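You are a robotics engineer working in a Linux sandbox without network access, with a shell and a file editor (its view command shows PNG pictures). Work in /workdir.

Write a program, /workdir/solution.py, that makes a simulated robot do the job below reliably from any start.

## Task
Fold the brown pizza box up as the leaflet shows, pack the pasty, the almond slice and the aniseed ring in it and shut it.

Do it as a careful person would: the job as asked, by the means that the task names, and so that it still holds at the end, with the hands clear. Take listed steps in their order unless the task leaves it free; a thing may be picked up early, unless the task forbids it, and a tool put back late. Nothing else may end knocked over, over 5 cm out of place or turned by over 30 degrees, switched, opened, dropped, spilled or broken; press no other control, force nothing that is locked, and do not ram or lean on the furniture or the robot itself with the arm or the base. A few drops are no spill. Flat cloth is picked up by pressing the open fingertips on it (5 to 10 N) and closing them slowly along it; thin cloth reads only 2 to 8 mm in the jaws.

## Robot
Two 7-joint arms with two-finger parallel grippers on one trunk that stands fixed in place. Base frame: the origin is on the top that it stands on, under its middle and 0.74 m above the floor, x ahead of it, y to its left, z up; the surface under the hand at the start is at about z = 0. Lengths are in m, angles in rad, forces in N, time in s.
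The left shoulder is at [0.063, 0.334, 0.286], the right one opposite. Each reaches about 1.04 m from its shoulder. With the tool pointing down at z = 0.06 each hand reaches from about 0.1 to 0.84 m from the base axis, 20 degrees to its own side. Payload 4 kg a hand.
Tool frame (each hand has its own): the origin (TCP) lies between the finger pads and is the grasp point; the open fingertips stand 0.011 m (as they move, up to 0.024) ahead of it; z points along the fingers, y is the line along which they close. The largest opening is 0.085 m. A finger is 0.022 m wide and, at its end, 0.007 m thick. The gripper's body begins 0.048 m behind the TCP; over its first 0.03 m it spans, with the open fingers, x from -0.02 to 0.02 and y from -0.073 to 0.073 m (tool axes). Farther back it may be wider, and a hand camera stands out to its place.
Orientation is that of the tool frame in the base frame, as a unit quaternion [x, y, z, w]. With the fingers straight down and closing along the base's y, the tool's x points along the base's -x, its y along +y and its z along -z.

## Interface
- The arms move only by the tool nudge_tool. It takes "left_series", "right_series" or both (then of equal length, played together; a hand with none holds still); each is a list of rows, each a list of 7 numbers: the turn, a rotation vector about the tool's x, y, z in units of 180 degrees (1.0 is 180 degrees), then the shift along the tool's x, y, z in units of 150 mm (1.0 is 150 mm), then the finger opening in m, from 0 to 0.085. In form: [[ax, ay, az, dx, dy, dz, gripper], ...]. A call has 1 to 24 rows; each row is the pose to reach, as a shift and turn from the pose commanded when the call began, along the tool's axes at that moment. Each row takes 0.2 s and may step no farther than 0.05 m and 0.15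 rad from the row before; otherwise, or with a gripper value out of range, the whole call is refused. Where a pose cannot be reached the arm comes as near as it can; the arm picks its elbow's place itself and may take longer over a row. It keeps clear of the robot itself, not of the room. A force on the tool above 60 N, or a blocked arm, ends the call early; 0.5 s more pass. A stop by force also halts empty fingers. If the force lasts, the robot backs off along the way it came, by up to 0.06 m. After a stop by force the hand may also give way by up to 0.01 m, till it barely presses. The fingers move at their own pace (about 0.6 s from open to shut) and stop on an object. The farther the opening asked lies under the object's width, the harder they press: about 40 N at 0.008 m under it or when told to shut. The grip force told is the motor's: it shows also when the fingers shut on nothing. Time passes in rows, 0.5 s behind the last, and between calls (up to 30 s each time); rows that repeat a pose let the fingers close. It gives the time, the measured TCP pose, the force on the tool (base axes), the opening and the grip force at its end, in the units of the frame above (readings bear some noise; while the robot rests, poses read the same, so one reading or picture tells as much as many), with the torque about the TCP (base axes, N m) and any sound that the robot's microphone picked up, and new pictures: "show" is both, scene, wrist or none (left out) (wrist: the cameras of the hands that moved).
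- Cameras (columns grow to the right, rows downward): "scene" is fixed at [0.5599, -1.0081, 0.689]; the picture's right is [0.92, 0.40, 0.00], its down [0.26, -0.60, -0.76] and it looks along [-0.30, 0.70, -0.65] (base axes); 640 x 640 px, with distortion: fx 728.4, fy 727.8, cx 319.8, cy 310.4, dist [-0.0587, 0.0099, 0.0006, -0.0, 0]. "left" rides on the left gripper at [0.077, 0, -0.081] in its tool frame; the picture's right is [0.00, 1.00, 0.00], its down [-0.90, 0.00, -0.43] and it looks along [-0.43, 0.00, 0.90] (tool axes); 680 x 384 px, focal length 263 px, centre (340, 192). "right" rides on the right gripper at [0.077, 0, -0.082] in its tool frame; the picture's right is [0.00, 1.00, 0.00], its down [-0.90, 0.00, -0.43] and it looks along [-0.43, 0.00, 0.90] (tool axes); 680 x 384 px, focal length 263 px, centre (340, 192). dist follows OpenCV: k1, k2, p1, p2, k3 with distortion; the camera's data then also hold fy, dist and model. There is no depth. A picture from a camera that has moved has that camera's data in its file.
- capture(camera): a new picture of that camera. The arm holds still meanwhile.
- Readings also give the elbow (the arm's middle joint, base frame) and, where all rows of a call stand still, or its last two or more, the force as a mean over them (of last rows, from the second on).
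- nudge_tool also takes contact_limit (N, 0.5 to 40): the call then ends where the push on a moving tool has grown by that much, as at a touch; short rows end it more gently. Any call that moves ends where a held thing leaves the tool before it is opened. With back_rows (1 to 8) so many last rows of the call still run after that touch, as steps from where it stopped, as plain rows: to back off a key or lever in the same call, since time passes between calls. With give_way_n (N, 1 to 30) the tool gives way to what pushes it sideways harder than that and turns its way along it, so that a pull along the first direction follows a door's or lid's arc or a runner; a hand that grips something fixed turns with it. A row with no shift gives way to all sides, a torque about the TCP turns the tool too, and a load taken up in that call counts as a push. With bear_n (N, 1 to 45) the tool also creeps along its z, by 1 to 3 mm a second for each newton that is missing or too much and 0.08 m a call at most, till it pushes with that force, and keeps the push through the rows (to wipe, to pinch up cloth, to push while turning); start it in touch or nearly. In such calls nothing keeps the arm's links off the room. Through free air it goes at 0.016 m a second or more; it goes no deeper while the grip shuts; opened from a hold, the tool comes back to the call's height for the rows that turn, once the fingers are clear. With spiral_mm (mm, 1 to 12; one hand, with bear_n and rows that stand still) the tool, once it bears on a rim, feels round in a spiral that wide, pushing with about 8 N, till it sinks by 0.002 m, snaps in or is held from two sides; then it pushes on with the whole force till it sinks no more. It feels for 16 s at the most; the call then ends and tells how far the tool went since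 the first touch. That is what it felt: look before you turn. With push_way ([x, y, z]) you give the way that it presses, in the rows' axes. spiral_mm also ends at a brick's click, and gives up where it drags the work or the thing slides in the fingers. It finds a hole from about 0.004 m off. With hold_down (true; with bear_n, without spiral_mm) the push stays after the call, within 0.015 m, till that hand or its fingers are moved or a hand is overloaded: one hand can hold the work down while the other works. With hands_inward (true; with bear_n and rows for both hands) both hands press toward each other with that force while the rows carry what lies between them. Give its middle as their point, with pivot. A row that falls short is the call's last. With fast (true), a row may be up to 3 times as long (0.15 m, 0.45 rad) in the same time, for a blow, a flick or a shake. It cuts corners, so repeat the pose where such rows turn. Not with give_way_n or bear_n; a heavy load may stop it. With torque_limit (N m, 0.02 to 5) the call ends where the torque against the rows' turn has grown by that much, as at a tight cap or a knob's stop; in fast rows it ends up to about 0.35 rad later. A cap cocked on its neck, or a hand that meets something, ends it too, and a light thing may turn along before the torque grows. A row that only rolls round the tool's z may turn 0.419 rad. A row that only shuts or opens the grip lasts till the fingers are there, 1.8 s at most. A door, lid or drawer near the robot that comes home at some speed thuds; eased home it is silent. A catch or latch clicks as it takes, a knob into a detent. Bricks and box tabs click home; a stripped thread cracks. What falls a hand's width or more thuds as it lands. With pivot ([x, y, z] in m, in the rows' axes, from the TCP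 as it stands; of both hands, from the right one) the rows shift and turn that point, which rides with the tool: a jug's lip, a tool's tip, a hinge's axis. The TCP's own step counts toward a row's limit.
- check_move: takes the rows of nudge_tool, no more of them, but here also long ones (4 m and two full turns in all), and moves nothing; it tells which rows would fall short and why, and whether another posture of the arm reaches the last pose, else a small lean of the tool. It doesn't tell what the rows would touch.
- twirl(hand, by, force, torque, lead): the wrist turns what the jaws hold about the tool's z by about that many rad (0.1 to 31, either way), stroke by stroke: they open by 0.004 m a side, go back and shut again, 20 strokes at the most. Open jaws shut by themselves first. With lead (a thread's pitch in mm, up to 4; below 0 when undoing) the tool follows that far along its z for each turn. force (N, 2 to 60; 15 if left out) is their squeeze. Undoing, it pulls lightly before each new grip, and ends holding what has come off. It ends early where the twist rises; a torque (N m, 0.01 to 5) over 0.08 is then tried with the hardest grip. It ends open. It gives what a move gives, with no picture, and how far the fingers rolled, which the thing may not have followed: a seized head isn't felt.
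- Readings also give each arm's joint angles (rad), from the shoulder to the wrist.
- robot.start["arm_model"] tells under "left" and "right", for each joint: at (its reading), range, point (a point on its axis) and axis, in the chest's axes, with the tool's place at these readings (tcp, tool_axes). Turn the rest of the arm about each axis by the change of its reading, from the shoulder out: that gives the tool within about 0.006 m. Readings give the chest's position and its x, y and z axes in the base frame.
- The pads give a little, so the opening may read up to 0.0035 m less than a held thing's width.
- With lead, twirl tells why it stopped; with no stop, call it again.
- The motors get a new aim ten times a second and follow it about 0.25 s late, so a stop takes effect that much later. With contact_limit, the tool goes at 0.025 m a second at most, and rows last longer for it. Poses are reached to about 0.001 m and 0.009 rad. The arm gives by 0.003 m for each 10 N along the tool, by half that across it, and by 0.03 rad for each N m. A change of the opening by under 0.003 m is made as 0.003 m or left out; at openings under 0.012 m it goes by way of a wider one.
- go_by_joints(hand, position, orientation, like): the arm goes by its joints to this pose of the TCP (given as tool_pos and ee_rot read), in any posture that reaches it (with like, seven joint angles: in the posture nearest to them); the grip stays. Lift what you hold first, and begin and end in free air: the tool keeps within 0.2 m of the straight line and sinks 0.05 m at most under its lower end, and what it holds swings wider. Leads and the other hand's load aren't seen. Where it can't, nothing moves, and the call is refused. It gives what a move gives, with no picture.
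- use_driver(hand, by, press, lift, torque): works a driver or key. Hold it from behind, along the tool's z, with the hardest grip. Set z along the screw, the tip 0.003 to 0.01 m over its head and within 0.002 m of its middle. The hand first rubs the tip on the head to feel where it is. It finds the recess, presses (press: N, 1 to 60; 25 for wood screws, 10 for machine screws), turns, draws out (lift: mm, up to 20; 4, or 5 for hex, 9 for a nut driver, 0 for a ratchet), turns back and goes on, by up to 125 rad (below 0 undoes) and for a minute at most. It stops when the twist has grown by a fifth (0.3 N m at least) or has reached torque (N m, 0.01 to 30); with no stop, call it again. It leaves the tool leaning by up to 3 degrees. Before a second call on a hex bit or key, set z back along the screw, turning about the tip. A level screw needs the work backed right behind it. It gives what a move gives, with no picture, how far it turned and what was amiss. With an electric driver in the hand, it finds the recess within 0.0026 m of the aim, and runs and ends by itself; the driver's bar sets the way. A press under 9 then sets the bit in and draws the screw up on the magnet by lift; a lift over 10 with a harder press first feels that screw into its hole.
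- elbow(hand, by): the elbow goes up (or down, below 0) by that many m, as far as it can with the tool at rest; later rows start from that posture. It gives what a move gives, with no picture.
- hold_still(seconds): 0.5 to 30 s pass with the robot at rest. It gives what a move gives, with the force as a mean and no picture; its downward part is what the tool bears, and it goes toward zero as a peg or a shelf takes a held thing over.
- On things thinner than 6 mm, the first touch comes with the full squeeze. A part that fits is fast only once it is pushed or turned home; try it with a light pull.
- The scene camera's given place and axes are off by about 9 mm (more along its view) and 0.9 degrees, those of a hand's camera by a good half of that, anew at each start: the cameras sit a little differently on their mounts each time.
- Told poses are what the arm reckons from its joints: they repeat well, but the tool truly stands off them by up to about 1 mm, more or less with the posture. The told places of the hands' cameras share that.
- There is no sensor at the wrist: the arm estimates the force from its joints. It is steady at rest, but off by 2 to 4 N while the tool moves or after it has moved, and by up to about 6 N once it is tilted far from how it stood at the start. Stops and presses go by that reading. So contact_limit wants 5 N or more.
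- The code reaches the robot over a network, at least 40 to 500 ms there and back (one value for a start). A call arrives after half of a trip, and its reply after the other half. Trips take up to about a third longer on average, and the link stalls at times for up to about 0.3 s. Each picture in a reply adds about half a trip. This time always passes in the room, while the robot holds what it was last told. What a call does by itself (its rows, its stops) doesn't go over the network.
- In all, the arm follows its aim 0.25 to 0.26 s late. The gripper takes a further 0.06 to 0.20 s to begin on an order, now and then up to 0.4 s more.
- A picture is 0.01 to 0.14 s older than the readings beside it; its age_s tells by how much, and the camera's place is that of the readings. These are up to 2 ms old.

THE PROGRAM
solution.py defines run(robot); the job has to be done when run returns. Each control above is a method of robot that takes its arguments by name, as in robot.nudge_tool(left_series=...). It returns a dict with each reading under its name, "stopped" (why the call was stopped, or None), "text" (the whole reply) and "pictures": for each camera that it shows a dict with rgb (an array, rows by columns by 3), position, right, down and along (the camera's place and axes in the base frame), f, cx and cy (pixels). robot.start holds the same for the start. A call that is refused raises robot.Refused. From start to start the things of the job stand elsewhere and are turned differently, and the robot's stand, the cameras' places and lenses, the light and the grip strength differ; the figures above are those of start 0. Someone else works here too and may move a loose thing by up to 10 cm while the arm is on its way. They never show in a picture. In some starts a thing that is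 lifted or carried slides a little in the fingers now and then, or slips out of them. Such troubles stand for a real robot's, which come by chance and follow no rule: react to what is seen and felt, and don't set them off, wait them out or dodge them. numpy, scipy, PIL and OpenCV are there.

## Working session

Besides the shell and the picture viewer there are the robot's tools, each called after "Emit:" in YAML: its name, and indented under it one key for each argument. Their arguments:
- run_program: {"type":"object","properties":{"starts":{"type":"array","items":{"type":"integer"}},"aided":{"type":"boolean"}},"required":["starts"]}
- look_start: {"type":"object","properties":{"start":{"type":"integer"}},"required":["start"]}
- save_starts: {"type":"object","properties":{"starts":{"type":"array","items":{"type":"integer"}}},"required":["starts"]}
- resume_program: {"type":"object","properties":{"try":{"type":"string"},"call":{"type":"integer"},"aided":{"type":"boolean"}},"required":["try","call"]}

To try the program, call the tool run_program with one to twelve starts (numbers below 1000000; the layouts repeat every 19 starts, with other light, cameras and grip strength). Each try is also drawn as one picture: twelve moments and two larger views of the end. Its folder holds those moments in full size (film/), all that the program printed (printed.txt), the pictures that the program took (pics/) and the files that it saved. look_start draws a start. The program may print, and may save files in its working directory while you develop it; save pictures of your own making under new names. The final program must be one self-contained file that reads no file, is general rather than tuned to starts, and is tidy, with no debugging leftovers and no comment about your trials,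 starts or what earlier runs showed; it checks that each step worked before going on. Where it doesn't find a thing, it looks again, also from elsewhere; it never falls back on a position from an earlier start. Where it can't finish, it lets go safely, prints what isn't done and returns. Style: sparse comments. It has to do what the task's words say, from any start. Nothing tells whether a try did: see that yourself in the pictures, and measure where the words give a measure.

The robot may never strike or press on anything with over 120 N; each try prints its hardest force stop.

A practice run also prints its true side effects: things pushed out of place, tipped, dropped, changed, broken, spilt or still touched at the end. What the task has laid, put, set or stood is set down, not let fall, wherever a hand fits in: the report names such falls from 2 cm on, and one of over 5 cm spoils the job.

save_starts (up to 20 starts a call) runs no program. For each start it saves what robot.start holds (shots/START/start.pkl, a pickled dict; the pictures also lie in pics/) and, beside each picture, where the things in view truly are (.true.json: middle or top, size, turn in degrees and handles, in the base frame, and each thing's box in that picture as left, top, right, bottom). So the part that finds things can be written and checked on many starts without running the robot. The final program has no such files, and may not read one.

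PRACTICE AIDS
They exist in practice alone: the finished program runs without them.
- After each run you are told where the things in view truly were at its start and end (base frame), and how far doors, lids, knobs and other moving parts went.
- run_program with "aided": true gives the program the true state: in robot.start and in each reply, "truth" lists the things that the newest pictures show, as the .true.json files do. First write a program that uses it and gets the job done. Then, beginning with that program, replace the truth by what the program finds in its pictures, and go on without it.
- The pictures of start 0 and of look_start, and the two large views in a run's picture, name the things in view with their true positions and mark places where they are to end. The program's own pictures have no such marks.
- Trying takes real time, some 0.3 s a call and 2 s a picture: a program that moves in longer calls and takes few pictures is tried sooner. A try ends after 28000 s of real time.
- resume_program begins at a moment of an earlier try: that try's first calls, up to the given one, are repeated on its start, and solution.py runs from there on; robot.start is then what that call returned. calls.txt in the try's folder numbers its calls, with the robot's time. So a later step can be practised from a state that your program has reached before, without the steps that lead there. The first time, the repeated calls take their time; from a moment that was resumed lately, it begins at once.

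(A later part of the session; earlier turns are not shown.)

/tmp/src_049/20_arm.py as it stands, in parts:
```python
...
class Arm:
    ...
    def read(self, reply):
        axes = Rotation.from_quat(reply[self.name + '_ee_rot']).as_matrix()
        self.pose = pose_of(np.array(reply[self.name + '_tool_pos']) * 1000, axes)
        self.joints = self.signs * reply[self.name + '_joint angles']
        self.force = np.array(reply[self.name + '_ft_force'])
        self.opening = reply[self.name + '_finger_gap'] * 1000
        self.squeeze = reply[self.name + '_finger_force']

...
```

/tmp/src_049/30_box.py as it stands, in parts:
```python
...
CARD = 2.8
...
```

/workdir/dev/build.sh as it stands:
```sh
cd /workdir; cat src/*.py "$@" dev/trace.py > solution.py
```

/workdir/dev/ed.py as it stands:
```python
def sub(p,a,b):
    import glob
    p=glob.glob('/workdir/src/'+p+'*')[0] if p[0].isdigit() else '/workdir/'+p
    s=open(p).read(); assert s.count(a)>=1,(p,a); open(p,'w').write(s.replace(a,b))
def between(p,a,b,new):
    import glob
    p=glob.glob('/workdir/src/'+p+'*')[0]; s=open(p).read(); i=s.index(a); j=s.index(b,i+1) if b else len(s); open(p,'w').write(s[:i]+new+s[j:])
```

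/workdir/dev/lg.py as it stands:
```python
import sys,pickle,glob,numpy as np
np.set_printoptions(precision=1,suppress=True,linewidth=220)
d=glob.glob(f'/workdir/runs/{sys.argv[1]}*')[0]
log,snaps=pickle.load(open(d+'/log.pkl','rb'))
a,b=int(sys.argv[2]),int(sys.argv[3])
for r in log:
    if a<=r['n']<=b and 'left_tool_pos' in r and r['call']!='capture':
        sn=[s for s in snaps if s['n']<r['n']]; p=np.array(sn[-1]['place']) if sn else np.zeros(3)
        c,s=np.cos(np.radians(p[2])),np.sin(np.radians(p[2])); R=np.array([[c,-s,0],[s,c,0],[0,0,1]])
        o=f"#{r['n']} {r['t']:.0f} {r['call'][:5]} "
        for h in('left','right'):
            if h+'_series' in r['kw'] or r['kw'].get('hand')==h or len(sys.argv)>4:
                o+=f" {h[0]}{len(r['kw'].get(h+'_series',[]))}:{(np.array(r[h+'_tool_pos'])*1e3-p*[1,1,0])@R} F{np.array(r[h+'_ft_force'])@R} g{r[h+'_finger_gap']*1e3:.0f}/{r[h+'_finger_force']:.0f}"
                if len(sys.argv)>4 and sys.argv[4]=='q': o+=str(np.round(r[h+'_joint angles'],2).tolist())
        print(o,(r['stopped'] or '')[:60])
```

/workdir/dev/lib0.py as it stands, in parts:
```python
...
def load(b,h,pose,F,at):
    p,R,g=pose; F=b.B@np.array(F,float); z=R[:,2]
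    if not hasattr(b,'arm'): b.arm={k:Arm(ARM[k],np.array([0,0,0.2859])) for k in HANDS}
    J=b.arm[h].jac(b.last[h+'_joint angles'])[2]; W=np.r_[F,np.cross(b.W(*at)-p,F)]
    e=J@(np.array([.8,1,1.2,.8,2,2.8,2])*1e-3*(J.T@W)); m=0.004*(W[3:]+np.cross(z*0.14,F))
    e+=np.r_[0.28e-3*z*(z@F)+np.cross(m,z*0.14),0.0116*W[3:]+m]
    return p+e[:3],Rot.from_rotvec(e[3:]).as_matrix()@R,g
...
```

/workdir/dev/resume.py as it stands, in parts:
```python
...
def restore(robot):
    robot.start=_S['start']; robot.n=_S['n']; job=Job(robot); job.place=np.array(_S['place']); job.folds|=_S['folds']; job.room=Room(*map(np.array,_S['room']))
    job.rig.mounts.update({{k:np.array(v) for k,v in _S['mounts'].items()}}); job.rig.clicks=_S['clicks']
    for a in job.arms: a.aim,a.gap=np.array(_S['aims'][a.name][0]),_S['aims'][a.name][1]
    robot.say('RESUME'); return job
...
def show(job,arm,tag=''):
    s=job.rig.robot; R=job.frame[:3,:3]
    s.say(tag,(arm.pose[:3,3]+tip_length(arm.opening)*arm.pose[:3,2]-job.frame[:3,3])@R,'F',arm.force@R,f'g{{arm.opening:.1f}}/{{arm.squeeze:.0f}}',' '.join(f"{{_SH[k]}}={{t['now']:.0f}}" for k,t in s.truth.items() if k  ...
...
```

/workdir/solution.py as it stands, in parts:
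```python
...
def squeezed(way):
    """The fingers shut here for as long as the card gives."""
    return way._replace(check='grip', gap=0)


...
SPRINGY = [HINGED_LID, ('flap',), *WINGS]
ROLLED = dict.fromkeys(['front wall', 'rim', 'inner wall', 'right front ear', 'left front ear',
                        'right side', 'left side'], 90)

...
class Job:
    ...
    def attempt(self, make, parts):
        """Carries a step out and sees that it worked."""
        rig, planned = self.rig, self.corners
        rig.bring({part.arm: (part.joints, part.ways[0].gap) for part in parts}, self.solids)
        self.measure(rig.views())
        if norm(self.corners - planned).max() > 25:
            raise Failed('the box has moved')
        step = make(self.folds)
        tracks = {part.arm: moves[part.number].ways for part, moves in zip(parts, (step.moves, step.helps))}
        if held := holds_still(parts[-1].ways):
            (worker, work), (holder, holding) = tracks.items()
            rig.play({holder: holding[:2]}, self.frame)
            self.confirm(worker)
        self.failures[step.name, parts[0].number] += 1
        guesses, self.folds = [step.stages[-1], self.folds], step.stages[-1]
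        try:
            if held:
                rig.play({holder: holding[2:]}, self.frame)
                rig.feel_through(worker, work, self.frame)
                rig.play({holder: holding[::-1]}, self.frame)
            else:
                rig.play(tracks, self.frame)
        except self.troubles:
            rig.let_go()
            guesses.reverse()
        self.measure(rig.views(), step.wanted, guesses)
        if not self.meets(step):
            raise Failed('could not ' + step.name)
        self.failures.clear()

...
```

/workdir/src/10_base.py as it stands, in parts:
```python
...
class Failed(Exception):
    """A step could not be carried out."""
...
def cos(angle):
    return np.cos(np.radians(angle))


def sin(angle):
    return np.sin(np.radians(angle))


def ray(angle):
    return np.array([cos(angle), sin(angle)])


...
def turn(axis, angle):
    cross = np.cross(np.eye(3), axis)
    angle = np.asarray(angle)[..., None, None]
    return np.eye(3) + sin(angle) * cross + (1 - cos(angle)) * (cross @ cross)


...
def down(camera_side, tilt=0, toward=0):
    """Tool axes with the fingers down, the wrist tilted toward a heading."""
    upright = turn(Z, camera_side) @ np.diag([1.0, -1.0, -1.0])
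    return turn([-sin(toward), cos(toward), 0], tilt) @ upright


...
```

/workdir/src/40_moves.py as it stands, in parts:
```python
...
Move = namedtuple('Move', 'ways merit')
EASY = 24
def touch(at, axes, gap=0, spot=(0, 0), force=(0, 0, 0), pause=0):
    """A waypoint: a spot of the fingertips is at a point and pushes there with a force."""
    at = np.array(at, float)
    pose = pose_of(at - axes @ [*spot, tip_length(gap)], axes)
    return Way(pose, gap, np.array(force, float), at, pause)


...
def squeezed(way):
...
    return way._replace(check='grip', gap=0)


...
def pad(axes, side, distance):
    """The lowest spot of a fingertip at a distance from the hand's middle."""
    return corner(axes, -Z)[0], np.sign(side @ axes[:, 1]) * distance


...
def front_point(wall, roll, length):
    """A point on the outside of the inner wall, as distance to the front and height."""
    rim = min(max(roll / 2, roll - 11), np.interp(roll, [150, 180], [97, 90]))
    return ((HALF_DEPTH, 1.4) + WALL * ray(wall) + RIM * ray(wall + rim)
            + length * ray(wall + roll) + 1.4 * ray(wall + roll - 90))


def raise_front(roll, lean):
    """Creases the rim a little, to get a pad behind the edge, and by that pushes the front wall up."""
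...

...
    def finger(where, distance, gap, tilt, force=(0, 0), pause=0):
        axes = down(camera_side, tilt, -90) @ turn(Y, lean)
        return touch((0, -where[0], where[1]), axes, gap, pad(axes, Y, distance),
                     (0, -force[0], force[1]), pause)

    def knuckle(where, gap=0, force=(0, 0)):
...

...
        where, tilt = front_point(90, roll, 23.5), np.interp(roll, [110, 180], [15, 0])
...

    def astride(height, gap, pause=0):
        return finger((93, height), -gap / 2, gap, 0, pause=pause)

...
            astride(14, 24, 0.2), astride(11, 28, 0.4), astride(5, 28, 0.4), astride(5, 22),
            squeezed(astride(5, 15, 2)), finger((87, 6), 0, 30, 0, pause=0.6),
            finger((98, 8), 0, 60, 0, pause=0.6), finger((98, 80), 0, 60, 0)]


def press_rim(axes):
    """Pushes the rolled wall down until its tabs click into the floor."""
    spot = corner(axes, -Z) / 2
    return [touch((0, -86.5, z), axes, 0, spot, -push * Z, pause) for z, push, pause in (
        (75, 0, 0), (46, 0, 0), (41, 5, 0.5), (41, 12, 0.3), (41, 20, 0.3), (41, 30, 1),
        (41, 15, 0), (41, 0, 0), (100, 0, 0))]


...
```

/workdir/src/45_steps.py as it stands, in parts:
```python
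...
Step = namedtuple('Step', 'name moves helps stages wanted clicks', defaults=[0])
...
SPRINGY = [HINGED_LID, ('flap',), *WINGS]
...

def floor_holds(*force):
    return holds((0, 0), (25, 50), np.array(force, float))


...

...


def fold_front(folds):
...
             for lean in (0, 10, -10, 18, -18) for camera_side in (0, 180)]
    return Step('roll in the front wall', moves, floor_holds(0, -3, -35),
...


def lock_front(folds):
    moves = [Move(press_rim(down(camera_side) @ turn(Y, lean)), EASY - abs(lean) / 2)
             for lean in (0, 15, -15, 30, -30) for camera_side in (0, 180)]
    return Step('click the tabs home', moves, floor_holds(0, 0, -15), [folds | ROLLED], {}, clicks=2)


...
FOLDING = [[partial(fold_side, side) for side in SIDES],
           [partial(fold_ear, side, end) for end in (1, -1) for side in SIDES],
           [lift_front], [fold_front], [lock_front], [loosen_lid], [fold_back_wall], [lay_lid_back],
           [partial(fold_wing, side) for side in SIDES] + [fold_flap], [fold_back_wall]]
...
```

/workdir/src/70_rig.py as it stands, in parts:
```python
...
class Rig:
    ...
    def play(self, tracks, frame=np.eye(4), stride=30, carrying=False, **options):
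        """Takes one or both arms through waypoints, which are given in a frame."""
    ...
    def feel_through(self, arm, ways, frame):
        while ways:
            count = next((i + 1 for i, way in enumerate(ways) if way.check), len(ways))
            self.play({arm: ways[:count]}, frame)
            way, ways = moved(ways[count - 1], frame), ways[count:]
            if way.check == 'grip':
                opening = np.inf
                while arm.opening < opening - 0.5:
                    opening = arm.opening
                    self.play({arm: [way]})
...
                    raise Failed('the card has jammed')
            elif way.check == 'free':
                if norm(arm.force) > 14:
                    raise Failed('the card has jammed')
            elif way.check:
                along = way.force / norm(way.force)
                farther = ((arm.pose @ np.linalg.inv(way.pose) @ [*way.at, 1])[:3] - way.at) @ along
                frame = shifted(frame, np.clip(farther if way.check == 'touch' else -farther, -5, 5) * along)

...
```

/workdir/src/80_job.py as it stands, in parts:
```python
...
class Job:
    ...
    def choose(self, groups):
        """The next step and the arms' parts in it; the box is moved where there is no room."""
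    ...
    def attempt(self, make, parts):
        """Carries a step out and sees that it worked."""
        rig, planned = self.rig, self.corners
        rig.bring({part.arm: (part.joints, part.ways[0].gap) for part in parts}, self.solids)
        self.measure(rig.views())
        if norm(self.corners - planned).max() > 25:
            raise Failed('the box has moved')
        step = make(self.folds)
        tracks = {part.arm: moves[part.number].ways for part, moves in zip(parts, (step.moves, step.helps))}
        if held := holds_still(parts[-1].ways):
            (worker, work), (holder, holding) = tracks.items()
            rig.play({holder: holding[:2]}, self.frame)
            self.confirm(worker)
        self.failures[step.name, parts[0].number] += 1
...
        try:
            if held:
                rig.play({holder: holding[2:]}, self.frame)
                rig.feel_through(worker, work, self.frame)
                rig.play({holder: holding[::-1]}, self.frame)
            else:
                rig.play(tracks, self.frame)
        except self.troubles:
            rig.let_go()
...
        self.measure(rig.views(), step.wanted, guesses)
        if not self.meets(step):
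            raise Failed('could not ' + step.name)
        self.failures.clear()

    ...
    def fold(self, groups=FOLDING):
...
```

```bash
cd /workdir
cat > /tmp/e.py <<'E'
exec(open('/workdir/dev/ed.py').read())
between('40','def roll_front(','def press_rim(','''def roll_front(wall, roll, camera_side, lean):
    """Stands the raised front wall up and rolls the inner wall over the ears, down to its slots."""
    def finger(where, distance, gap, tilt, force=(0, 0), pause=0):
        axes = down(camera_side, tilt, -90) @ turn(Y, lean)
        return touch((0, -where[0], where[1]), axes, gap, pad(axes, Y, distance),
                     (0, -force[0], force[1]), pause)

    def knuckle(where, gap=0, force=(0, 0)):
        return finger(where, gap / 2 + 7, gap, np.interp(roll, [55, 90], [12, -14]), force)

    def pinching(roll):
        where, tilt = front_point(90, roll, 23.5), np.interp(roll, [110, 180], [15, 0])
        gap = (np.interp(roll, [68, 103], [103, 93]) - where[0]) / cos(tilt)
        return finger(where, gap / 2, gap, tilt, (0, -7 * sin(roll)))

    def astride(height, gap, pause=0):
        return finger((93, height), -gap / 2, gap, 0, pause=pause)

    arc, bent = np.linspace(wall - 25, 90, 7), max(55, roll)
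    return [knuckle((178, 75)), knuckle((176, front_point(arc[0], roll, 22)[1])),
            *(knuckle(front_point(angle, roll, 22), 0, 3 * ray(angle + 110)) for angle in arc),
            *(knuckle(front_point(92, bent, 28), gap, 5 * ray(182 + bent)) for gap in range(0, 37, 4)),
            *(pinching(angle) for angle in (68, 80, 90, 100, 110, 125, 140, 150) if angle > bent),
            astride(14, 24, 0.2), astride(11, 28, 0.4), astride(5, 28, 0.4), astride(5, 22),
            squeezed(astride(5, 15, 2)), finger((87, 6), 0, 30, 0, pause=0.6),
            finger((98, 8), 0, 60, 0, pause=0.6), finger((98, 80), 0, 60, 0)]


''')
sub('40','''    """The fingers shut here for as long as the card gives."""''','''    """The fingers shut here for as long as the card gives, and have to press it flat."""''')
between('45','def fold_front(','def lock_front(','''def lift_front(folds):
    moves = [Move(raise_front(roll, lean), EASY - 0.7 * abs(lean))
             for lean in (0, 12, -12, 24, -24) for roll in (90, -90)]
    return Step('fold up the front wall', moves, floor_holds(0, -7, -35),
                [folds | dict(zip(FRONT, (38, 12, 9)))], {FRONT[:1]: (22, 95)})


def fold_front(folds):
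    roll = np.clip(folds['rim'] + folds['inner wall'] + 10, 30, 90)
    moves = [Move(roll_front(min(folds['front wall'], 50), roll, camera_side, lean), EASY - abs(lean))
             for lean in (0, 10, -10, 18, -18) for camera_side in (0, 180)]
    return Step('roll in the front wall', moves, floor_holds(0, -3, -35),
                [folds | dict(zip(FRONT, (48, 58, 22))), folds | ROLLED], {FRONT[:1]: (78, 110)})


''')
sub('45','''ROLLED = dict.fromkeys(['front wall', 'rim', 'inner wall', 'right front ear', 'left front ear',
                        'right side', 'left side'], 90)''','''FRONT = ('front wall', 'rim', 'inner wall')
ROLLED = dict.fromkeys([*FRONT, 'right front ear', 'left front ear', 'right side', 'left side'], 90)''')
sub('45',"           [fold_front], [lock_front],","           [lift_front], [fold_front], [lock_front],")
sub('70','''                    self.play({arm: [way]})
''','''                    self.play({arm: [way]})
                if arm.opening > 5 * CARD:
                    raise Failed('the card has jammed')
''')
sub('80',"        guesses, self.folds = [step.stages[-1], self.folds], step.stages[-1]\n","        guesses, self.folds = [*step.stages[::-1], self.folds], step.stages[-1]\n")
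sub('80',"            guesses.reverse()\n","            guesses.append(guesses.pop(0))\n")
E
python /tmp/e.py
cat > dev/x4.py <<'E'
_WATCH=('front wall','rim','inner wall')
class Done(Exception): pass
def run(robot):
    job=restore(robot); rig=job.rig; n=[0]; play=rig.play; ft=rig.feel_through; cut=[1]
    job.attempt(*job.choose(FOLDING[2:]))
    def feel(arm,ways,frame):
        def slow(tracks,frame=np.eye(4),**k):
            for w in tracks[arm]:
                play({arm:[w]},frame); n[0]+=1
                if n[0]>6 and n[0]%2: show(job,arm,f'{w.at[1:]}')
        n[0]=0
        if cut: cut.pop(); ways=ways[:25]+ways[-1:]
        rig.play=slow
        try: ft(arm,ways,frame)
        finally: rig.play=play
    rig.feel_through=feel
    job.fold(FOLDING[3:5])
E
python dev/resume.py 050_start11 145 dev/x4.py
```

```text
(no output)
```

Emit:
resume_program:
  try: "050_start11"
  call: 145
  aided: true

```text
start 11: the program ran to its end; ended at 519 s after 138 calls; force stops 0; side effects: none; picture: runs/052_start11/film.png
truly, at the start (base frame, m): brown pizza box middle [0.263, -0.429, 0.002], turned 18.0 degrees; pasty middle [0.459, -0.672, 0.023], turned -24.0 degrees; brown pizza box inside top [0.263, -0.427, 0.003], turned 18.0 degrees; almond slice middle [0.492, -0.596, 0.023], turned -24.0 degrees; aniseed ring middle [0.526, -0.518, 0.022], turned -24.0 degrees; baking board middle [0.492, -0.596, 0.006], turned -24.0 degrees; brown pizza box leaflet middle [0.573, -0.255, 0.133], turned -39.0 degrees; brown pizza box right front ear middle [0.397, -0.503, 0.002], turned to 0.0 degrees (shut 90.0, open 0.0); brown pizza box inner wall middle [0.31, -0.576, 0.002], turned to 0.0 degrees (shut 90.0, open 0.0); brown pizza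 box wall top middle [0.303, -0.556, 0.002], turned to 0.0 degrees (shut 90.0, open 0.0); brown pizza box front wall middle [0.297, -0.534, 0.002], turned to -0.0 degrees (shut 90.0, open 0.0); brown pizza box right lid wing middle [0.289, -0.191, 0.002], turned to 0.0 degrees (shut 90.0, open 0.0); brown pizza box right side middle [0.364, -0.397, 0.002], turned to 0.0 degrees (shut 90.0, open 0.0); brown pizza box left front ear middle [0.196, -0.567, 0.002], turned to 0.0 degrees (shut 90.0, open 0.0); brown pizza box right back ear middle [0.331, -0.292, 0.002], turned to 0.0 degrees (shut 90.0, open 0.0); brown pizza box lid flap middle [0.168, -0.126, 0.002], turned to 0.0 degrees (shut 90.0, open 0.0)
truly, at the end (base frame, m): brown pizza box middle [0.247, -0.417, 0.002], turned 77.0 degrees; pasty middle [0.459, -0.672, 0.023], turned -24.0 degrees; brown pizza box inside top [0.246, -0.416, 0.003], turned 77.0 degrees; almond slice middle [0.492, -0.596, 0.023], turned -24.0 degrees; aniseed ring middle [0.526, -0.518, 0.022], turned -24.0 degrees; brown pizza box wall top middle [0.334, -0.437, 0.039], turned to 91.4 degrees (shut 90.0, open 0.0); brown pizza box right side middle [0.267, -0.332, 0.021], turned to 89.9 degrees (shut 90.0, open 0.0); brown pizza box inner wall middle [0.33, -0.436, 0.021], turned to 87.5 degrees (shut 90.0, open 0.0); brown pizza box front wall middle [0.337, -0.438, 0.021], turned to 89.2 degrees (shut 90.0, open 0.0); brown pizza box right back ear middle [0.174, -0.333, 0.02], turned to 83.8 degrees (shut 90.0, open 0.0); brown pizza box back wall middle [0.14, -0.391, 0.002], turned to 0.1 degrees (shut 90.0, open 0.0); brown pizza box left back ear middle [0.145, -0.459, 0.02], turned to 85.3 degrees (shut 90.0, open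 0.0); brown pizza box left side middle [0.227, -0.501, 0.021], turned to 89.9 degrees (shut 90.0, open 0.0); brown pizza box lid middle [0.037, -0.367, 0.002], turned to -0.1 degrees (shut 90.0, open 0.0); brown pizza box right lid wing middle [0.057, -0.272, 0.002], turned to 0.0 degrees (shut 90.0, open 0.0); brown pizza box left lid wing middle [0.012, -0.46, 0.002], turned to 0.2 degrees (shut 90.0, open 0.0)
truly, parts that move: brown pizza box right front ear turns from 90 (shut) to 0 (open) degrees: 0 at the start, 0 to 95.7 on the way, 89.5 at the end; brown pizza box inner wall turns from 90 (shut) to 0 (open) degrees: 0 at the start, 0 to 108 on the way, 87.5 at the end; brown pizza box wall top turns from 90 (shut) to 0 (open) degrees: 0 at the start, 0 to 98.1 on the way, 91.4 at the end; brown pizza box front wall turns from 90 (shut) to 0 (open) degrees: -0 at the start, -0 to 90.9 on the way, 89.2 at the end; brown pizza box right lid wing turns from 90 (shut) to 0 (open) degrees: 0 at the start, 0 to 0 on the way, 0 at the end; brown pizza box right side turns from 90 (shut) to 0 (open) degrees: 0 at the start, 0 to 90 on the way, 89.9 at the end; brown pizza box left front ear turns from 90 (shut) to 0 (open) degrees: 0 at the start, 0 to 93.9 on the way, 89.5 at the end; brown pizza box right back ear turns from 90 (shut) to 0 (open) degrees: 0 at the start, 0 to 83.9 on the way, 83.8 at the end
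```

```bash
cd /workdir; cut -d' ' -f3- $(ls -d runs/* | tail -1)/trace.txt | sed 's/  */ /g; s/\[ /[/g' | cut -c1-130
```

```text
RESUME
STEP fold up the front wall r:at[0. -182.] tilt5@-90 cam0 l:at[22. 25.] tilt38@30 cam-150 [0.2 9N] [2.5 13N] [0.5 16N]
 True [247.4 -415.6 76.6] err[0.4 0.4 -0.1] fw=36(38)
STEP roll in the front wall r:at[0. -178.] tilt12@-90 cam0 l:at[22. 25.] tilt38@30 cam-150
[-108.7 64.5] [-0.2 -113.9 63.2] F [-0.1 -2.3 0.4] g0.0/22 iw=14 wt=12 fw=70
[-79.1 65.6] [-0.1 -84.2 64.5] F [-0.4 -3.5 1.1] g0.0/21 iw=16 wt=14 fw=90
[-62.6 60.7] [0.2 -69.5 58.5] F [0.6 -2. 4.2] g3.7/0 iw=28 wt=32 fw=91
[-62.6 60.7] [-0. -73.4 57.7] F [0.7 -1.9 4.1] g11.2/0 iw=27 wt=33 fw=91
[-62.6 60.7] [0.2 -77.1 56.9] F [-0.2 -2. 5.3] g20.4/0 iw=26 wt=34 fw=91
[-62.6 60.7] [0.2 -80.6 55.8] F [-0.5 -3.2 3.7] g27.9/0 iw=25 wt=35 fw=91
[-62.6 60.7] [0.1 -84.4 55. ] F [-0.9 -1.3 4.7] g36.4/0 iw=25 wt=36 fw=91
[-62.3 47.5] [0.1 -79.5 41.3] F [-0.9 -0.9 5.3] g38.1/1 iw=26 wt=57 fw=91
[-61.3 37. ] [-0.2 -76.6 31.7] F [-0.6 -2.1 4.5] g34.0/2 iw=26 wt=75 fw=91
[-64.7 26.4] [0.2 -77.9 23.5] F [-2.4 -1.6 5.9] g29.9/2 iw=26 wt=94 fw=90
 False [247.5 -415.5 76.6] err[0.5 0.5 -0.1] fw=53
 EXC in attempt Failed('could not roll in the front wall')
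STEP roll in the front wall r:at[0. -178.] tilt1@-90 cam180 l:at[22. 25.] tilt38@30 cam30
[-85.7 57.7] [0.5 -90.3 58.1] F [-1.3 -2.8 1.9] g0.0/21 iw=12 wt=52 fw=72
[-65.3 51.6] [0.6 -70.4 51.7] F [-1.2 -3. 2.6] g0.0/22 iw=13 wt=61 fw=87
[-57.8 52.4] [0.3 -64.9 50.9] F [-0.4 -1.6 2.4] g4.1/0 iw=16 wt=69 fw=83
[-57.8 52.4] [0.2 -69. 51. ] F [0.3 0.2 3.5] g11.6/0 iw=16 wt=70 fw=81
[-57.8 52.4] [0.3 -73.6 51.3] F [-1.6 -1.3 2.2] g19.7/0 iw=17 wt=73 fw=77
[-57.8 52.4] [-0.1 -77.5 51.2] F [-0.2 0.8 3. ] g28.6/0 iw=17 wt=74 fw=76
[-57.8 52.4] [-0.2 -81.1 51.1] F [1.3 -0.8 2.9] g35.7/0 iw=17 wt=74 fw=76
 ! stopped in row 1 (right hand): the held thing left the tool; the commanded pose is now the measured one
[-61.3 42.3] [-0.4 -79.1 35.2] F [-1.2 -2.1 3.1] g36.7/0 iw=17 wt=78 fw=89
[-62.2 32. ] [-0.2 -77.2 25.5] F [-1. -0.2 6.3] g31.3/1 iw=20 wt=93 fw=90
[-68.6 21.7] [-0.1 -79.9 19.6] F [-2.7 1.1 6.1] g25.8/2 iw=36 wt=98 fw=90
[-93. 14.] [0.3 -80.3 14.5] F [-0.6 -0.1 5.6] g25.2/1 iw=48 wt=97 fw=90
[-93. 5.] [0.6 -79.6 4.2] F [2. -0.6 2.2] g27.5/5 iw=53 wt=97 fw=89 g9.2
[-93. 5.] [0.2 -88.6 4.9] F [0.6 -1.2 2.6] g9.2/23 iw=108 wt=72 fw=90 g9.2
[-87. 6.] [-0.1 -87.6 6. ] F [0.1 -1.7 1.6] g30.3/0 iw=102 wt=77 fw=89
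[-98. 80.] [0.4 -98.2 80.3] F [-0.1 -0.1 1.2] g60.5/0 iw=101 wt=78 fw=89
 True [247.8 -417.2 76.3] err[0. -0.7 -0.3] fw=93(89) wt=90(78) iw=90(101)
STEP click the tabs home r:at[0. -86.] tilt0@-180 cam180 l:at[22. 25.] tilt38@30 cam30
 ! heard: click, click
[-86.5 41. ] [-0.4 -86.1 40.2] F [-1.1 -0.8 14.6] g0.0/17 iw=88 wt=91 fw=89
[-86.5 100. ] [0.5 -86.7 100.7] F [-0. -0.7 1.7] g0.0/22 iw=88 wt=91 fw=89
 True [247.8 -416.9 76.4] err[0.5 -0.4 -0.2] 
```

```bash
cd /workdir; python dev/lg.py 050_start17 74 82 | cut -c1-150; python - <<'E'
import pickle
log,snaps=pickle.load(open('/workdir/runs/050_start17/log.pkl','rb'))
print([(l['n'],round(l['truth']['left side']['now'])) for l in log if 74<=l['n']<=82 and 'left side' in l['truth']])
E
sed -n '/^#63/,/^#130/p' runs/050_start17/trace.txt | cut -c1-170 | head -8; cut -c1-170 runs/050_start10/trace.txt | tail -12; sed -i 's/^doubts = .*/folds0=(s.get("guesses") or [folds0])[0]\n&/' dev/mr.py; OMP_NUM_THREADS=1 python dev/mr.py 050_start10 109
```

```text
#74 224 nudge  r4:[30.5 -0.1 28.4] F[ 4.9 -4.1 33.6] g0/13 
#75 226 nudge  l4:[-102.   -48.9   21.1] F[ 1.9 -1.5  6.4] g61/2 
#76 227 nudge  l4:[-93.7 -50.   21.3] F[-13.3  -1.8   0.4] g63/7 
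#77 228 nudge  l1:[-93.6 -50.   21.3] F[-13.5  -1.7   0.1] g63/7 
#78 234 nudge  l24:[-63.3 -50.7  39. ] F[-40.2  -6.1  -7.3] g68/18 
#79 236 nudge  l3:[-54.1 -51.1  32.6] F[-43.6  -4.3  13.7] g86/23 
#80 241 nudge  l24:[-53.3 -51.4  31.6] F[-44.9  -2.2  21.3] g86/23 
#81 245 nudge  l17:[-72.8 -49.7  79.5] F[ 1.5 -2.  -1.6] g60/0 
#82 248 nudge  r8:[ 31.8   0.  101.3] F[ 1.2 -2.5 -1.9] g0/17 
[(74, 0), (75, 0), (76, 0), (77, 0), (78, 62), (79, 62), (80, 61), (81, 34), (82, 34)]
#63 207s     [134.8 -70.2 355.2] err[ 0.3 -0.7 -0.3] 
#63 207s STEP fold up the left side l:at[-133.  -50.] tilt5@-180 cam-90 r:at[25.  0.] tilt38@-0 cam0 [0.3 6N] [1.2 13N] [0.1 14N] [-9.6 32N]
#85 248s     False [136.5 -69.7 358.9] err[-0.7 -1.2  0.4] rbe=-29(-37) ls=35 lfe=-28(0) lbe=-35(-1)
#85 248s   EXC in attempt Failed('could not fold up the left side')
#90 252s STEP fold up the left side l:at[-133.  -50.] tilt5@-180 cam-90 r:at[25.  0.] tilt38@-0 cam0 [0.4 7N] [7.3 3N] [4.0 9N] [-0.8 18N]
#110 288s     True [139.8 -67.5 363.2] err[-1.7 -0.2  0.1] rbe=-27(-37) ls=101(90) lbe=-35(-28)
#110 288s SLIDE
#125 344s     [244.8 231.2 327.4] err[ 0.5 -1.5  0. ] 
#47 134s SLIDE
#62 188s   look right 400
#66 201s     [170.1 147.6  40.3] err[ 0.4 -0.4  0.2] bw=17(0)
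#66 201s STEP fold up the left side r:at[-133.   50.] tilt5@-180 cam90 l:at[25.  0.] tilt38@-0 cam0 [0.7 8N] [2.1 12N] [0.3 14N] [-1.2 18N]
#87 247s     True [167.3 148.3  40. ] err[-2.5  0.3 -0.1] bw=13(0) ls=97(93) lw=13(0)
#87 247s STEP turn in the right back ear r:at[135. 125.] tilt25@-45 cam3 l:at[-25.   0.] tilt20@180 cam-90
#98 286s   look left 400
#103 307s   look right 400
#108 330s   EXC in attempt Failed('the box has moved')
#112 343s   look right 400
#115 354s   look left 400
#119 373s   EXC in measure Failed('the box is not in sight')
3 [170.26 147.61  40.03] {'back wall': 1, 'lid': -18, 'flap': 120, 'right side': 90, 'right front ear': -38, 'right back ear': -35, 'right wing': 1, 'left side': 94, 'left front ear': -39, 'left back ear': -36, 'left wing': 14} doubt 0.15 misfit 0.0164 0.0365 [np.float64(0.0), np.float64(0.0), np.float64(0.791)]
4 [170.03 147.58  40.04] {'back wall': 4, 'lid': -20, 'flap': 120, 'right side': 90, 'right front ear': -36, 'right back ear': -34, 'right wing': 3, 'left side': 94, 'left front ear': -39, 'left back ear': -36, 'left wing': 15} doubt 0.12 misfit 0.0103 0.0230 [np.float64(0.0), np.float64(0.0), np.float64(0.802), np.float64(0.0)]
5 [169.89 147.81  40.02] {'back wall': 6, 'lid': -23, 'flap': 120, 'right side': 90, 'right front ear': -35, 'right back ear': -34, 'right wing': 7, 'left side': 94, 'left front ear': -39, 'left back ear': -36, 'left wing': 14} doubt 0.10 misfit 0.0073 0.0164 [np.float64(0.0), np.float64(0.0), np.float64(0.812), np.float64(0.0), np.float64(0.0)]
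true [169.75 148.    40.11] {'right side': 89.6, 'right back ear': -35.3, 'right front ear': -35.3, 'left back ear': -37.6, 'left side': 92.8, 'left front ear': -37.6}
```

View /tmp/o.png

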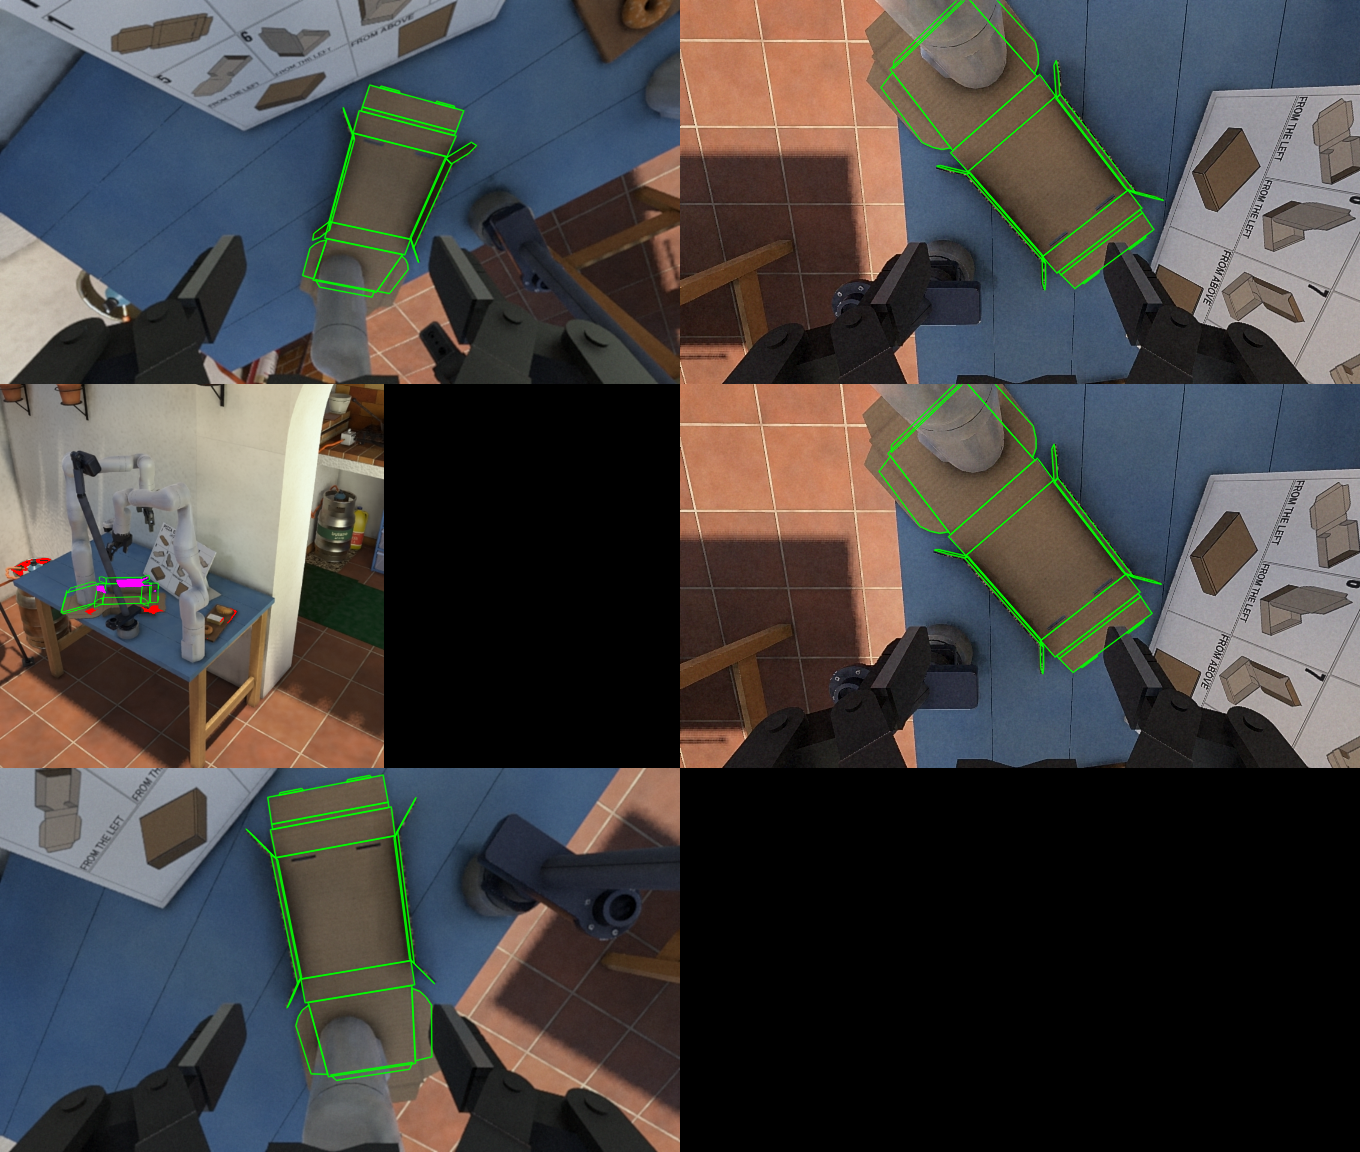

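```bash
cd /workdir; python dev/lg.py 050_start9 145 176 q | sed 's/F\[[^]]*\]//g; s/  */ /g' | cut -c1-200; sed -n 149,156p runs/050_start9/calls.txt; echo; python dev/lg.py 050_start16 129 160 q | sed 's/F\[[^]]*\]//g; s/  */ /g' | cut -c1-200
```

```text
#145 375 nudge l3:[-47.4 41.2 101.3] g24/0[1.57, 0.6, 0.09, 1.76, -0.07, 0.78, -0.78] r0:[ -6.6 -390.9 370.5] g0/30[-0.39, 0.04, 0.04, 1.61, -0.0, 1.49, 0.01] 
#149 379 nudge l1:[-86.4 51.7 101. ] g0/31[1.57, 0.6, 0.09, 1.76, -0.07, 0.78, -0.78] r0:[-183.2 -371.7 370.5] g0/30[-0.39, 0.04, 0.04, 1.61, -0.0, 1.49, 0.01] 
#150 382 go_by l0:[-136.1 -121.5 83.4] g0/32[1.35, 0.94, -0.0, 1.1, 0.0, 1.11, -0.69] r0:[-183.3 -371.7 370.5] g0/30[-0.39, 0.04, 0.04, 1.61, -0.0, 1.49, 0.01] 
#151 387 go_by l0:[275.1 24.4 370.7] g0/31[0.66, 0.04, 0.06, 1.62, -0.0, 1.48, 0.01] r0:[-183.2 -371.7 370.5] g0/30[-0.39, 0.04, 0.04, 1.61, -0.0, 1.49, 0.01] 
#152 393 go_by l0:[274.8 24. 370.5] g0/31[0.66, 0.04, 0.06, 1.62, -0.0, 1.48, 0.0] r0:[-13.1 44.7 99.9] g0/30[1.64, 0.36, -0.03, 2.38, 0.66, 0.59, -0.83] 
#154 400 go_by l0:[274.8 24. 370.5] g0/31[0.66, 0.04, 0.06, 1.62, -0.0, 1.48, 0.0] r0:[-183.1 -371.8 370.1] g0/30[-0.3, 0.04, 0.13, 1.62, -0.01, 1.49, 0.02] 
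#155 403 go_by l0:[-134.4 -122.6 82.8] g0/31[1.34, 0.94, -0.02, 1.1, 0.02, 1.11, -0.7] r0:[-183.1 -371.6 370.1] g0/30[-0.3, 0.04, 0.13, 1.62, -0.01, 1.49, 0.02] 
#156 408 go_by l0:[275. 24.7 370.2] g0/31[0.65, 0.04, 0.04, 1.62, -0.0, 1.49, 0.01] r0:[-183. -371.6 370.1] g0/30[-0.3, 0.04, 0.13, 1.62, -0.01, 1.49, 0.02] 
#157 414 go_by l0:[275.2 24.1 369.7] g0/31[0.65, 0.04, 0.04, 1.62, -0.0, 1.49, 0.01] r0:[-12.1 44. 100.4] g0/30[1.62, 0.36, -0.06, 2.38, 0.67, 0.6, -0.84] 
#159 420 go_by l0:[275.1 24. 369.7] g0/31[0.65, 0.04, 0.04, 1.62, -0.0, 1.49, 0.01] r0:[-183.4 -371.1 370.2] g0/29[-0.27, 0.04, 0.16, 1.62, -0.01, 1.49, 0.01] 
#160 421 nudge l1:[275.1 24. 369.6] g0/32[0.65, 0.04, 0.04, 1.62, -0.0, 1.49, 0.01] r1:[-183.1 -371.3 370. ] g0/29[-0.27, 0.04, 0.16, 1.62, -0.01, 1.49, 0.01] 
#164 428 go_by l0:[-136.4 -121.2 84.6] g0/32[1.35, 0.93, -0.01, 1.11, 0.01, 1.1, -0.7] r0:[-181.6 -372.6 370. ] g0/30[-0.27, 0.04, 0.16, 1.62, -0.01, 1.49, 0.01] 
#165 433 go_by l0:[-135.9 -121.2 84.4] g0/31[1.35, 0.93, -0.01, 1.11, 0.01, 1.1, -0.7] r0:[ 167.8 -313.6 674.2] g0/30[0.48, -0.13, -0.03, 1.33, 0.32, 0.91, -0.61] 
#167 438 go_by l0:[274. 26.1 370.1] g0/31[0.65, 0.04, 0.04, 1.62, -0.0, 1.48, 0.01] r0:[ 167.5 -313.9 674. ] g0/30[0.48, -0.14, -0.02, 1.33, 0.32, 0.91, -0.61] 
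#168 440 go_by l0:[274.6 25.3 369.8] g0/32[0.65, 0.04, 0.04, 1.62, -0.0, 1.49, 0.01] r0:[161.1 -64.6 334.4] g0/30[0.96, 0.1, -0.06, 1.71, 0.21, 1.1, -0.62] 
#169 442 go_by l0:[274.6 25.3 369.9] g0/31[0.65, 0.04, 0.04, 1.62, -0.0, 1.49, 0.01] r0:[-13.3 44.8 99.7] g0/30[1.65, 0.36, -0.02, 2.38, 0.66, 0.59, -0.83] 
#171 449 go_by l0:[274.7 25.3 369.9] g0/31[0.65, 0.04, 0.04, 1.62, -0.0, 1.49, 0.01] r0:[-181.6 -373. 369.7] g0/30[-0.35, 0.04, 0.08, 1.62, 0.0, 1.48, 0.0] 
#172 452 go_by l0:[-134.8 -122.4 84.1] g0/31[1.34, 0.93, -0.03, 1.11, 0.03, 1.1, -0.71] r0:[-181.5 -373. 369.5] g0/30[-0.35, 0.04, 0.08, 1.62, 0.0, 1.48, 0.0] 
#173 457 go_by l0:[274.2 25.9 370.5] g0/31[0.64, 0.04, 0.03, 1.62, 0.0, 1.48, 0.0] r0:[-181.3 -373. 369.5] g0/30[-0.35, 0.04, 0.08, 1.62, 0.0, 1.48, 0.0] 
#174 463 go_by l0:[274. 25.5 370.2] g0/31[0.64, 0.04, 0.03, 1.62, 0.0, 1.48, 0.0] r0:[-12.8 43.7 99.5] g0/29[1.62, 0.36, -0.05, 2.37, 0.66, 0.6, -0.83] 
#176 470 go_by l0:[274. 25.5 370.2] g0/31[0.64, 0.04, 0.03, 1.62, 0.0, 1.48, 0.0] r0:[-181.8 -372.7 370.1] g0/30[-0.24, 0.04, 0.2, 1.62, -0.0, 1.49, 0.01] 
149 378.9 s nudge_tool
150 381.5 s go_by_joints
151 387.2 s go_by_joints
152 393.4 s go_by_joints
153 399.9 s go_by_joints
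154 403.1 s go_by_joints
155 407.5 s go_by_joints
156 413.6 s go_by_joints

#129 341 go_by l0:[ -0.6 51.3 100. ] g0/28[1.52, 0.56, -0.03, 1.93, 0.61, 0.49, 0.22] r0:[-124.2 -319.5 370.3] g0/27[-0.42, 0.04, 0.07, 1.62, -0.0, 1.48, 0.01] 
#130 346 go_by l0:[ 86.2 -54.8 96.2] g0/28[1.01, 1.22, -0.04, 0.6, -0.16, 1.89, -0.34] r0:[-123.9 -319.5 370.1] g0/28[-0.42, 0.04, 0.07, 1.62, -0.0, 1.48, 0.01] 
#131 347 nudge l1:[ 86.2 -54.8 96.1] g24/0[1.01, 1.22, -0.04, 0.6, -0.16, 1.89, -0.34] r0:[-124. -319.5 370.1] g0/27[-0.42, 0.04, 0.07, 1.62, -0.0, 1.48, 0.01] 
#134 348 nudge l2:[ 85.5 -54.7 42.2] g24/0[1.02, 1.29, -0.04, 0.62, -0.15, 1.81, -0.32] r0:[-124. -319.5 370.1] g0/28[-0.42, 0.04, 0.07, 1.62, -0.0, 1.48, 0.01] 
#135 350 nudge l1:[ 86.1 -55.4 42. ] g3/32[1.01, 1.29, -0.04, 0.62, -0.15, 1.81, -0.32] r0:[-124. -319.5 370.1] g0/28[-0.42, 0.04, 0.07, 1.62, -0.0, 1.48, 0.01] 
#136 355 nudge l24:[156.7 65.8 42.6] g3/32[1.13, 0.98, -0.08, 1.39, 0.15, 1.38, 0.07] r0:[-124. -319.5 370.1] g0/28[-0.42, 0.04, 0.07, 1.62, -0.0, 1.48, 0.01] 
#137 358 nudge l12:[215.6 135.5 42.6] g3/31[1.09, 0.85, -0.06, 1.74, 0.17, 1.16, 0.08] r0:[-124. -319.5 370.1] g0/27[-0.42, 0.04, 0.07, 1.62, -0.0, 1.48, 0.01] 
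#138 359 nudge l1:[215.5 135.3 42.7] g24/0[1.09, 0.85, -0.06, 1.74, 0.17, 1.16, 0.08] r0:[-124. -319.5 370.1] g0/28[-0.42, 0.04, 0.07, 1.62, -0.0, 1.48, 0.01] 
#139 361 nudge l3:[215.2 135.9 103.1] g24/0[1.08, 0.73, -0.07, 1.72, 0.16, 1.29, 0.09] r0:[-124. -319.5 370.1] g0/28[-0.42, 0.04, 0.07, 1.62, -0.0, 1.48, 0.01] 
#143 365 go_by l0:[127.4 -57.8 370.7] g24/0[0.87, 0.04, -0.01, 1.61, -0.0, 1.49, 0.0] r0:[ 78. -620. 370.1] g0/27[-0.42, 0.04, 0.07, 1.62, -0.0, 1.48, 0.01] 
#144 366 go_by l0:[129. -56.8 370.2] g24/0[0.87, 0.04, -0.01, 1.61, -0.0, 1.49, 0.01] r0:[ 78. -620.1 370.1] g0/27[-0.42, 0.04, 0.07, 1.62, -0.0, 1.48, 0.01] 
#145 367 go_by l0:[127.3 -58.1 369.9] g24/0[0.87, 0.04, -0.01, 1.61, 0.0, 1.49, 0.0] r0:[ 78. -620.1 370.1] g0/28[-0.42, 0.04, 0.07, 1.62, -0.0, 1.48, 0.01] 
#146 368 go_by l0:[129.7 -56.1 369.8] g24/0[0.87, 0.04, -0.01, 1.62, -0.0, 1.49, 0.01] r0:[ 78. -620.1 370.1] g0/28[-0.42, 0.04, 0.07, 1.62, -0.0, 1.48, 0.01] 
#147 368 go_by l0:[126.8 -57.6 369.9] g24/0[0.87, 0.04, -0.01, 1.61, 0.0, 1.49, 0.0] r0:[ 78. -620.1 370.1] g0/28[-0.42, 0.04, 0.07, 1.62, -0.0, 1.48, 0.01] 
#148 369 go_by l0:[130.7 -55.5 369.9] g24/0[0.87, 0.04, -0.01, 1.62, -0.0, 1.49, 0.02] r0:[ 78. -620.1 370.1] g0/27[-0.42, 0.04, 0.07, 1.62, -0.0, 1.48, 0.01] 
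#149 370 go_by l0:[126.6 -57.5 370.1] g24/0[0.87, 0.04, -0.01, 1.61, 0.0, 1.49, 0.0] r0:[ 78. -620.1 370.1] g0/28[-0.42, 0.04, 0.07, 1.62, -0.0, 1.48, 0.01] 
#150 371 nudge l1:[126.8 -57.4 370. ] g24/0[0.87, 0.04, -0.01, 1.61, -0.0, 1.49, 0.0] r1:[ 78. -620.1 370.1] g0/28[-0.42, 0.04, 0.07, 1.62, -0.0, 1.48, 0.01] 
#154 403 go_by l0:[127.6 -58. 370. ] g24/0[0.87, 0.04, -0.01, 1.61, -0.0, 1.49, 0.0] r0:[ 78.9 -620.7 370.1] g0/28[-0.42, 0.04, 0.07, 1.62, -0.0, 1.48, 0.01] 
#155 405 go_by l0:[ 86.3 -54.6 95.4] g24/0[1.11, 0.75, -0.02, 1.72, 0.14, 1.28, 0.13] r0:[ 78.9 -620.7 370.1] g0/28[-0.42, 0.04, 0.07, 1.62, -0.0, 1.48, 0.01] 
#158 407 nudge l2:[ 86.1 -54.6 41.6] g24/0[1.11, 0.86, -0.02, 1.73, 0.15, 1.16, 0.1] r0:[ 78.9 -620.7 370.1] g0/27[-0.42, 0.04, 0.07, 1.62, -0.0, 1.48, 0.01] 
#159 408 nudge l1:[ 86.2 -54.6 42. ] g3/32[1.11, 0.85, -0.02, 1.73, 0.15, 1.16, 0.1] r0:[ 78.9 -620.7 370.1] g0/28[-0.42, 0.04, 0.07, 1.62, -0.0, 1.48, 0.01] 
#160 414 nudge l24:[ 95.8 -198.1 42.9] g3/32[0.97, 1.06, 0.04, 1.18, -0.23, 1.49, -0.25] r0:[ 78.9 -620.7 370.1] g0/28[-0.42, 0.04, 0.07, 1.62, -0.0, 1.48, 0.01] 
```

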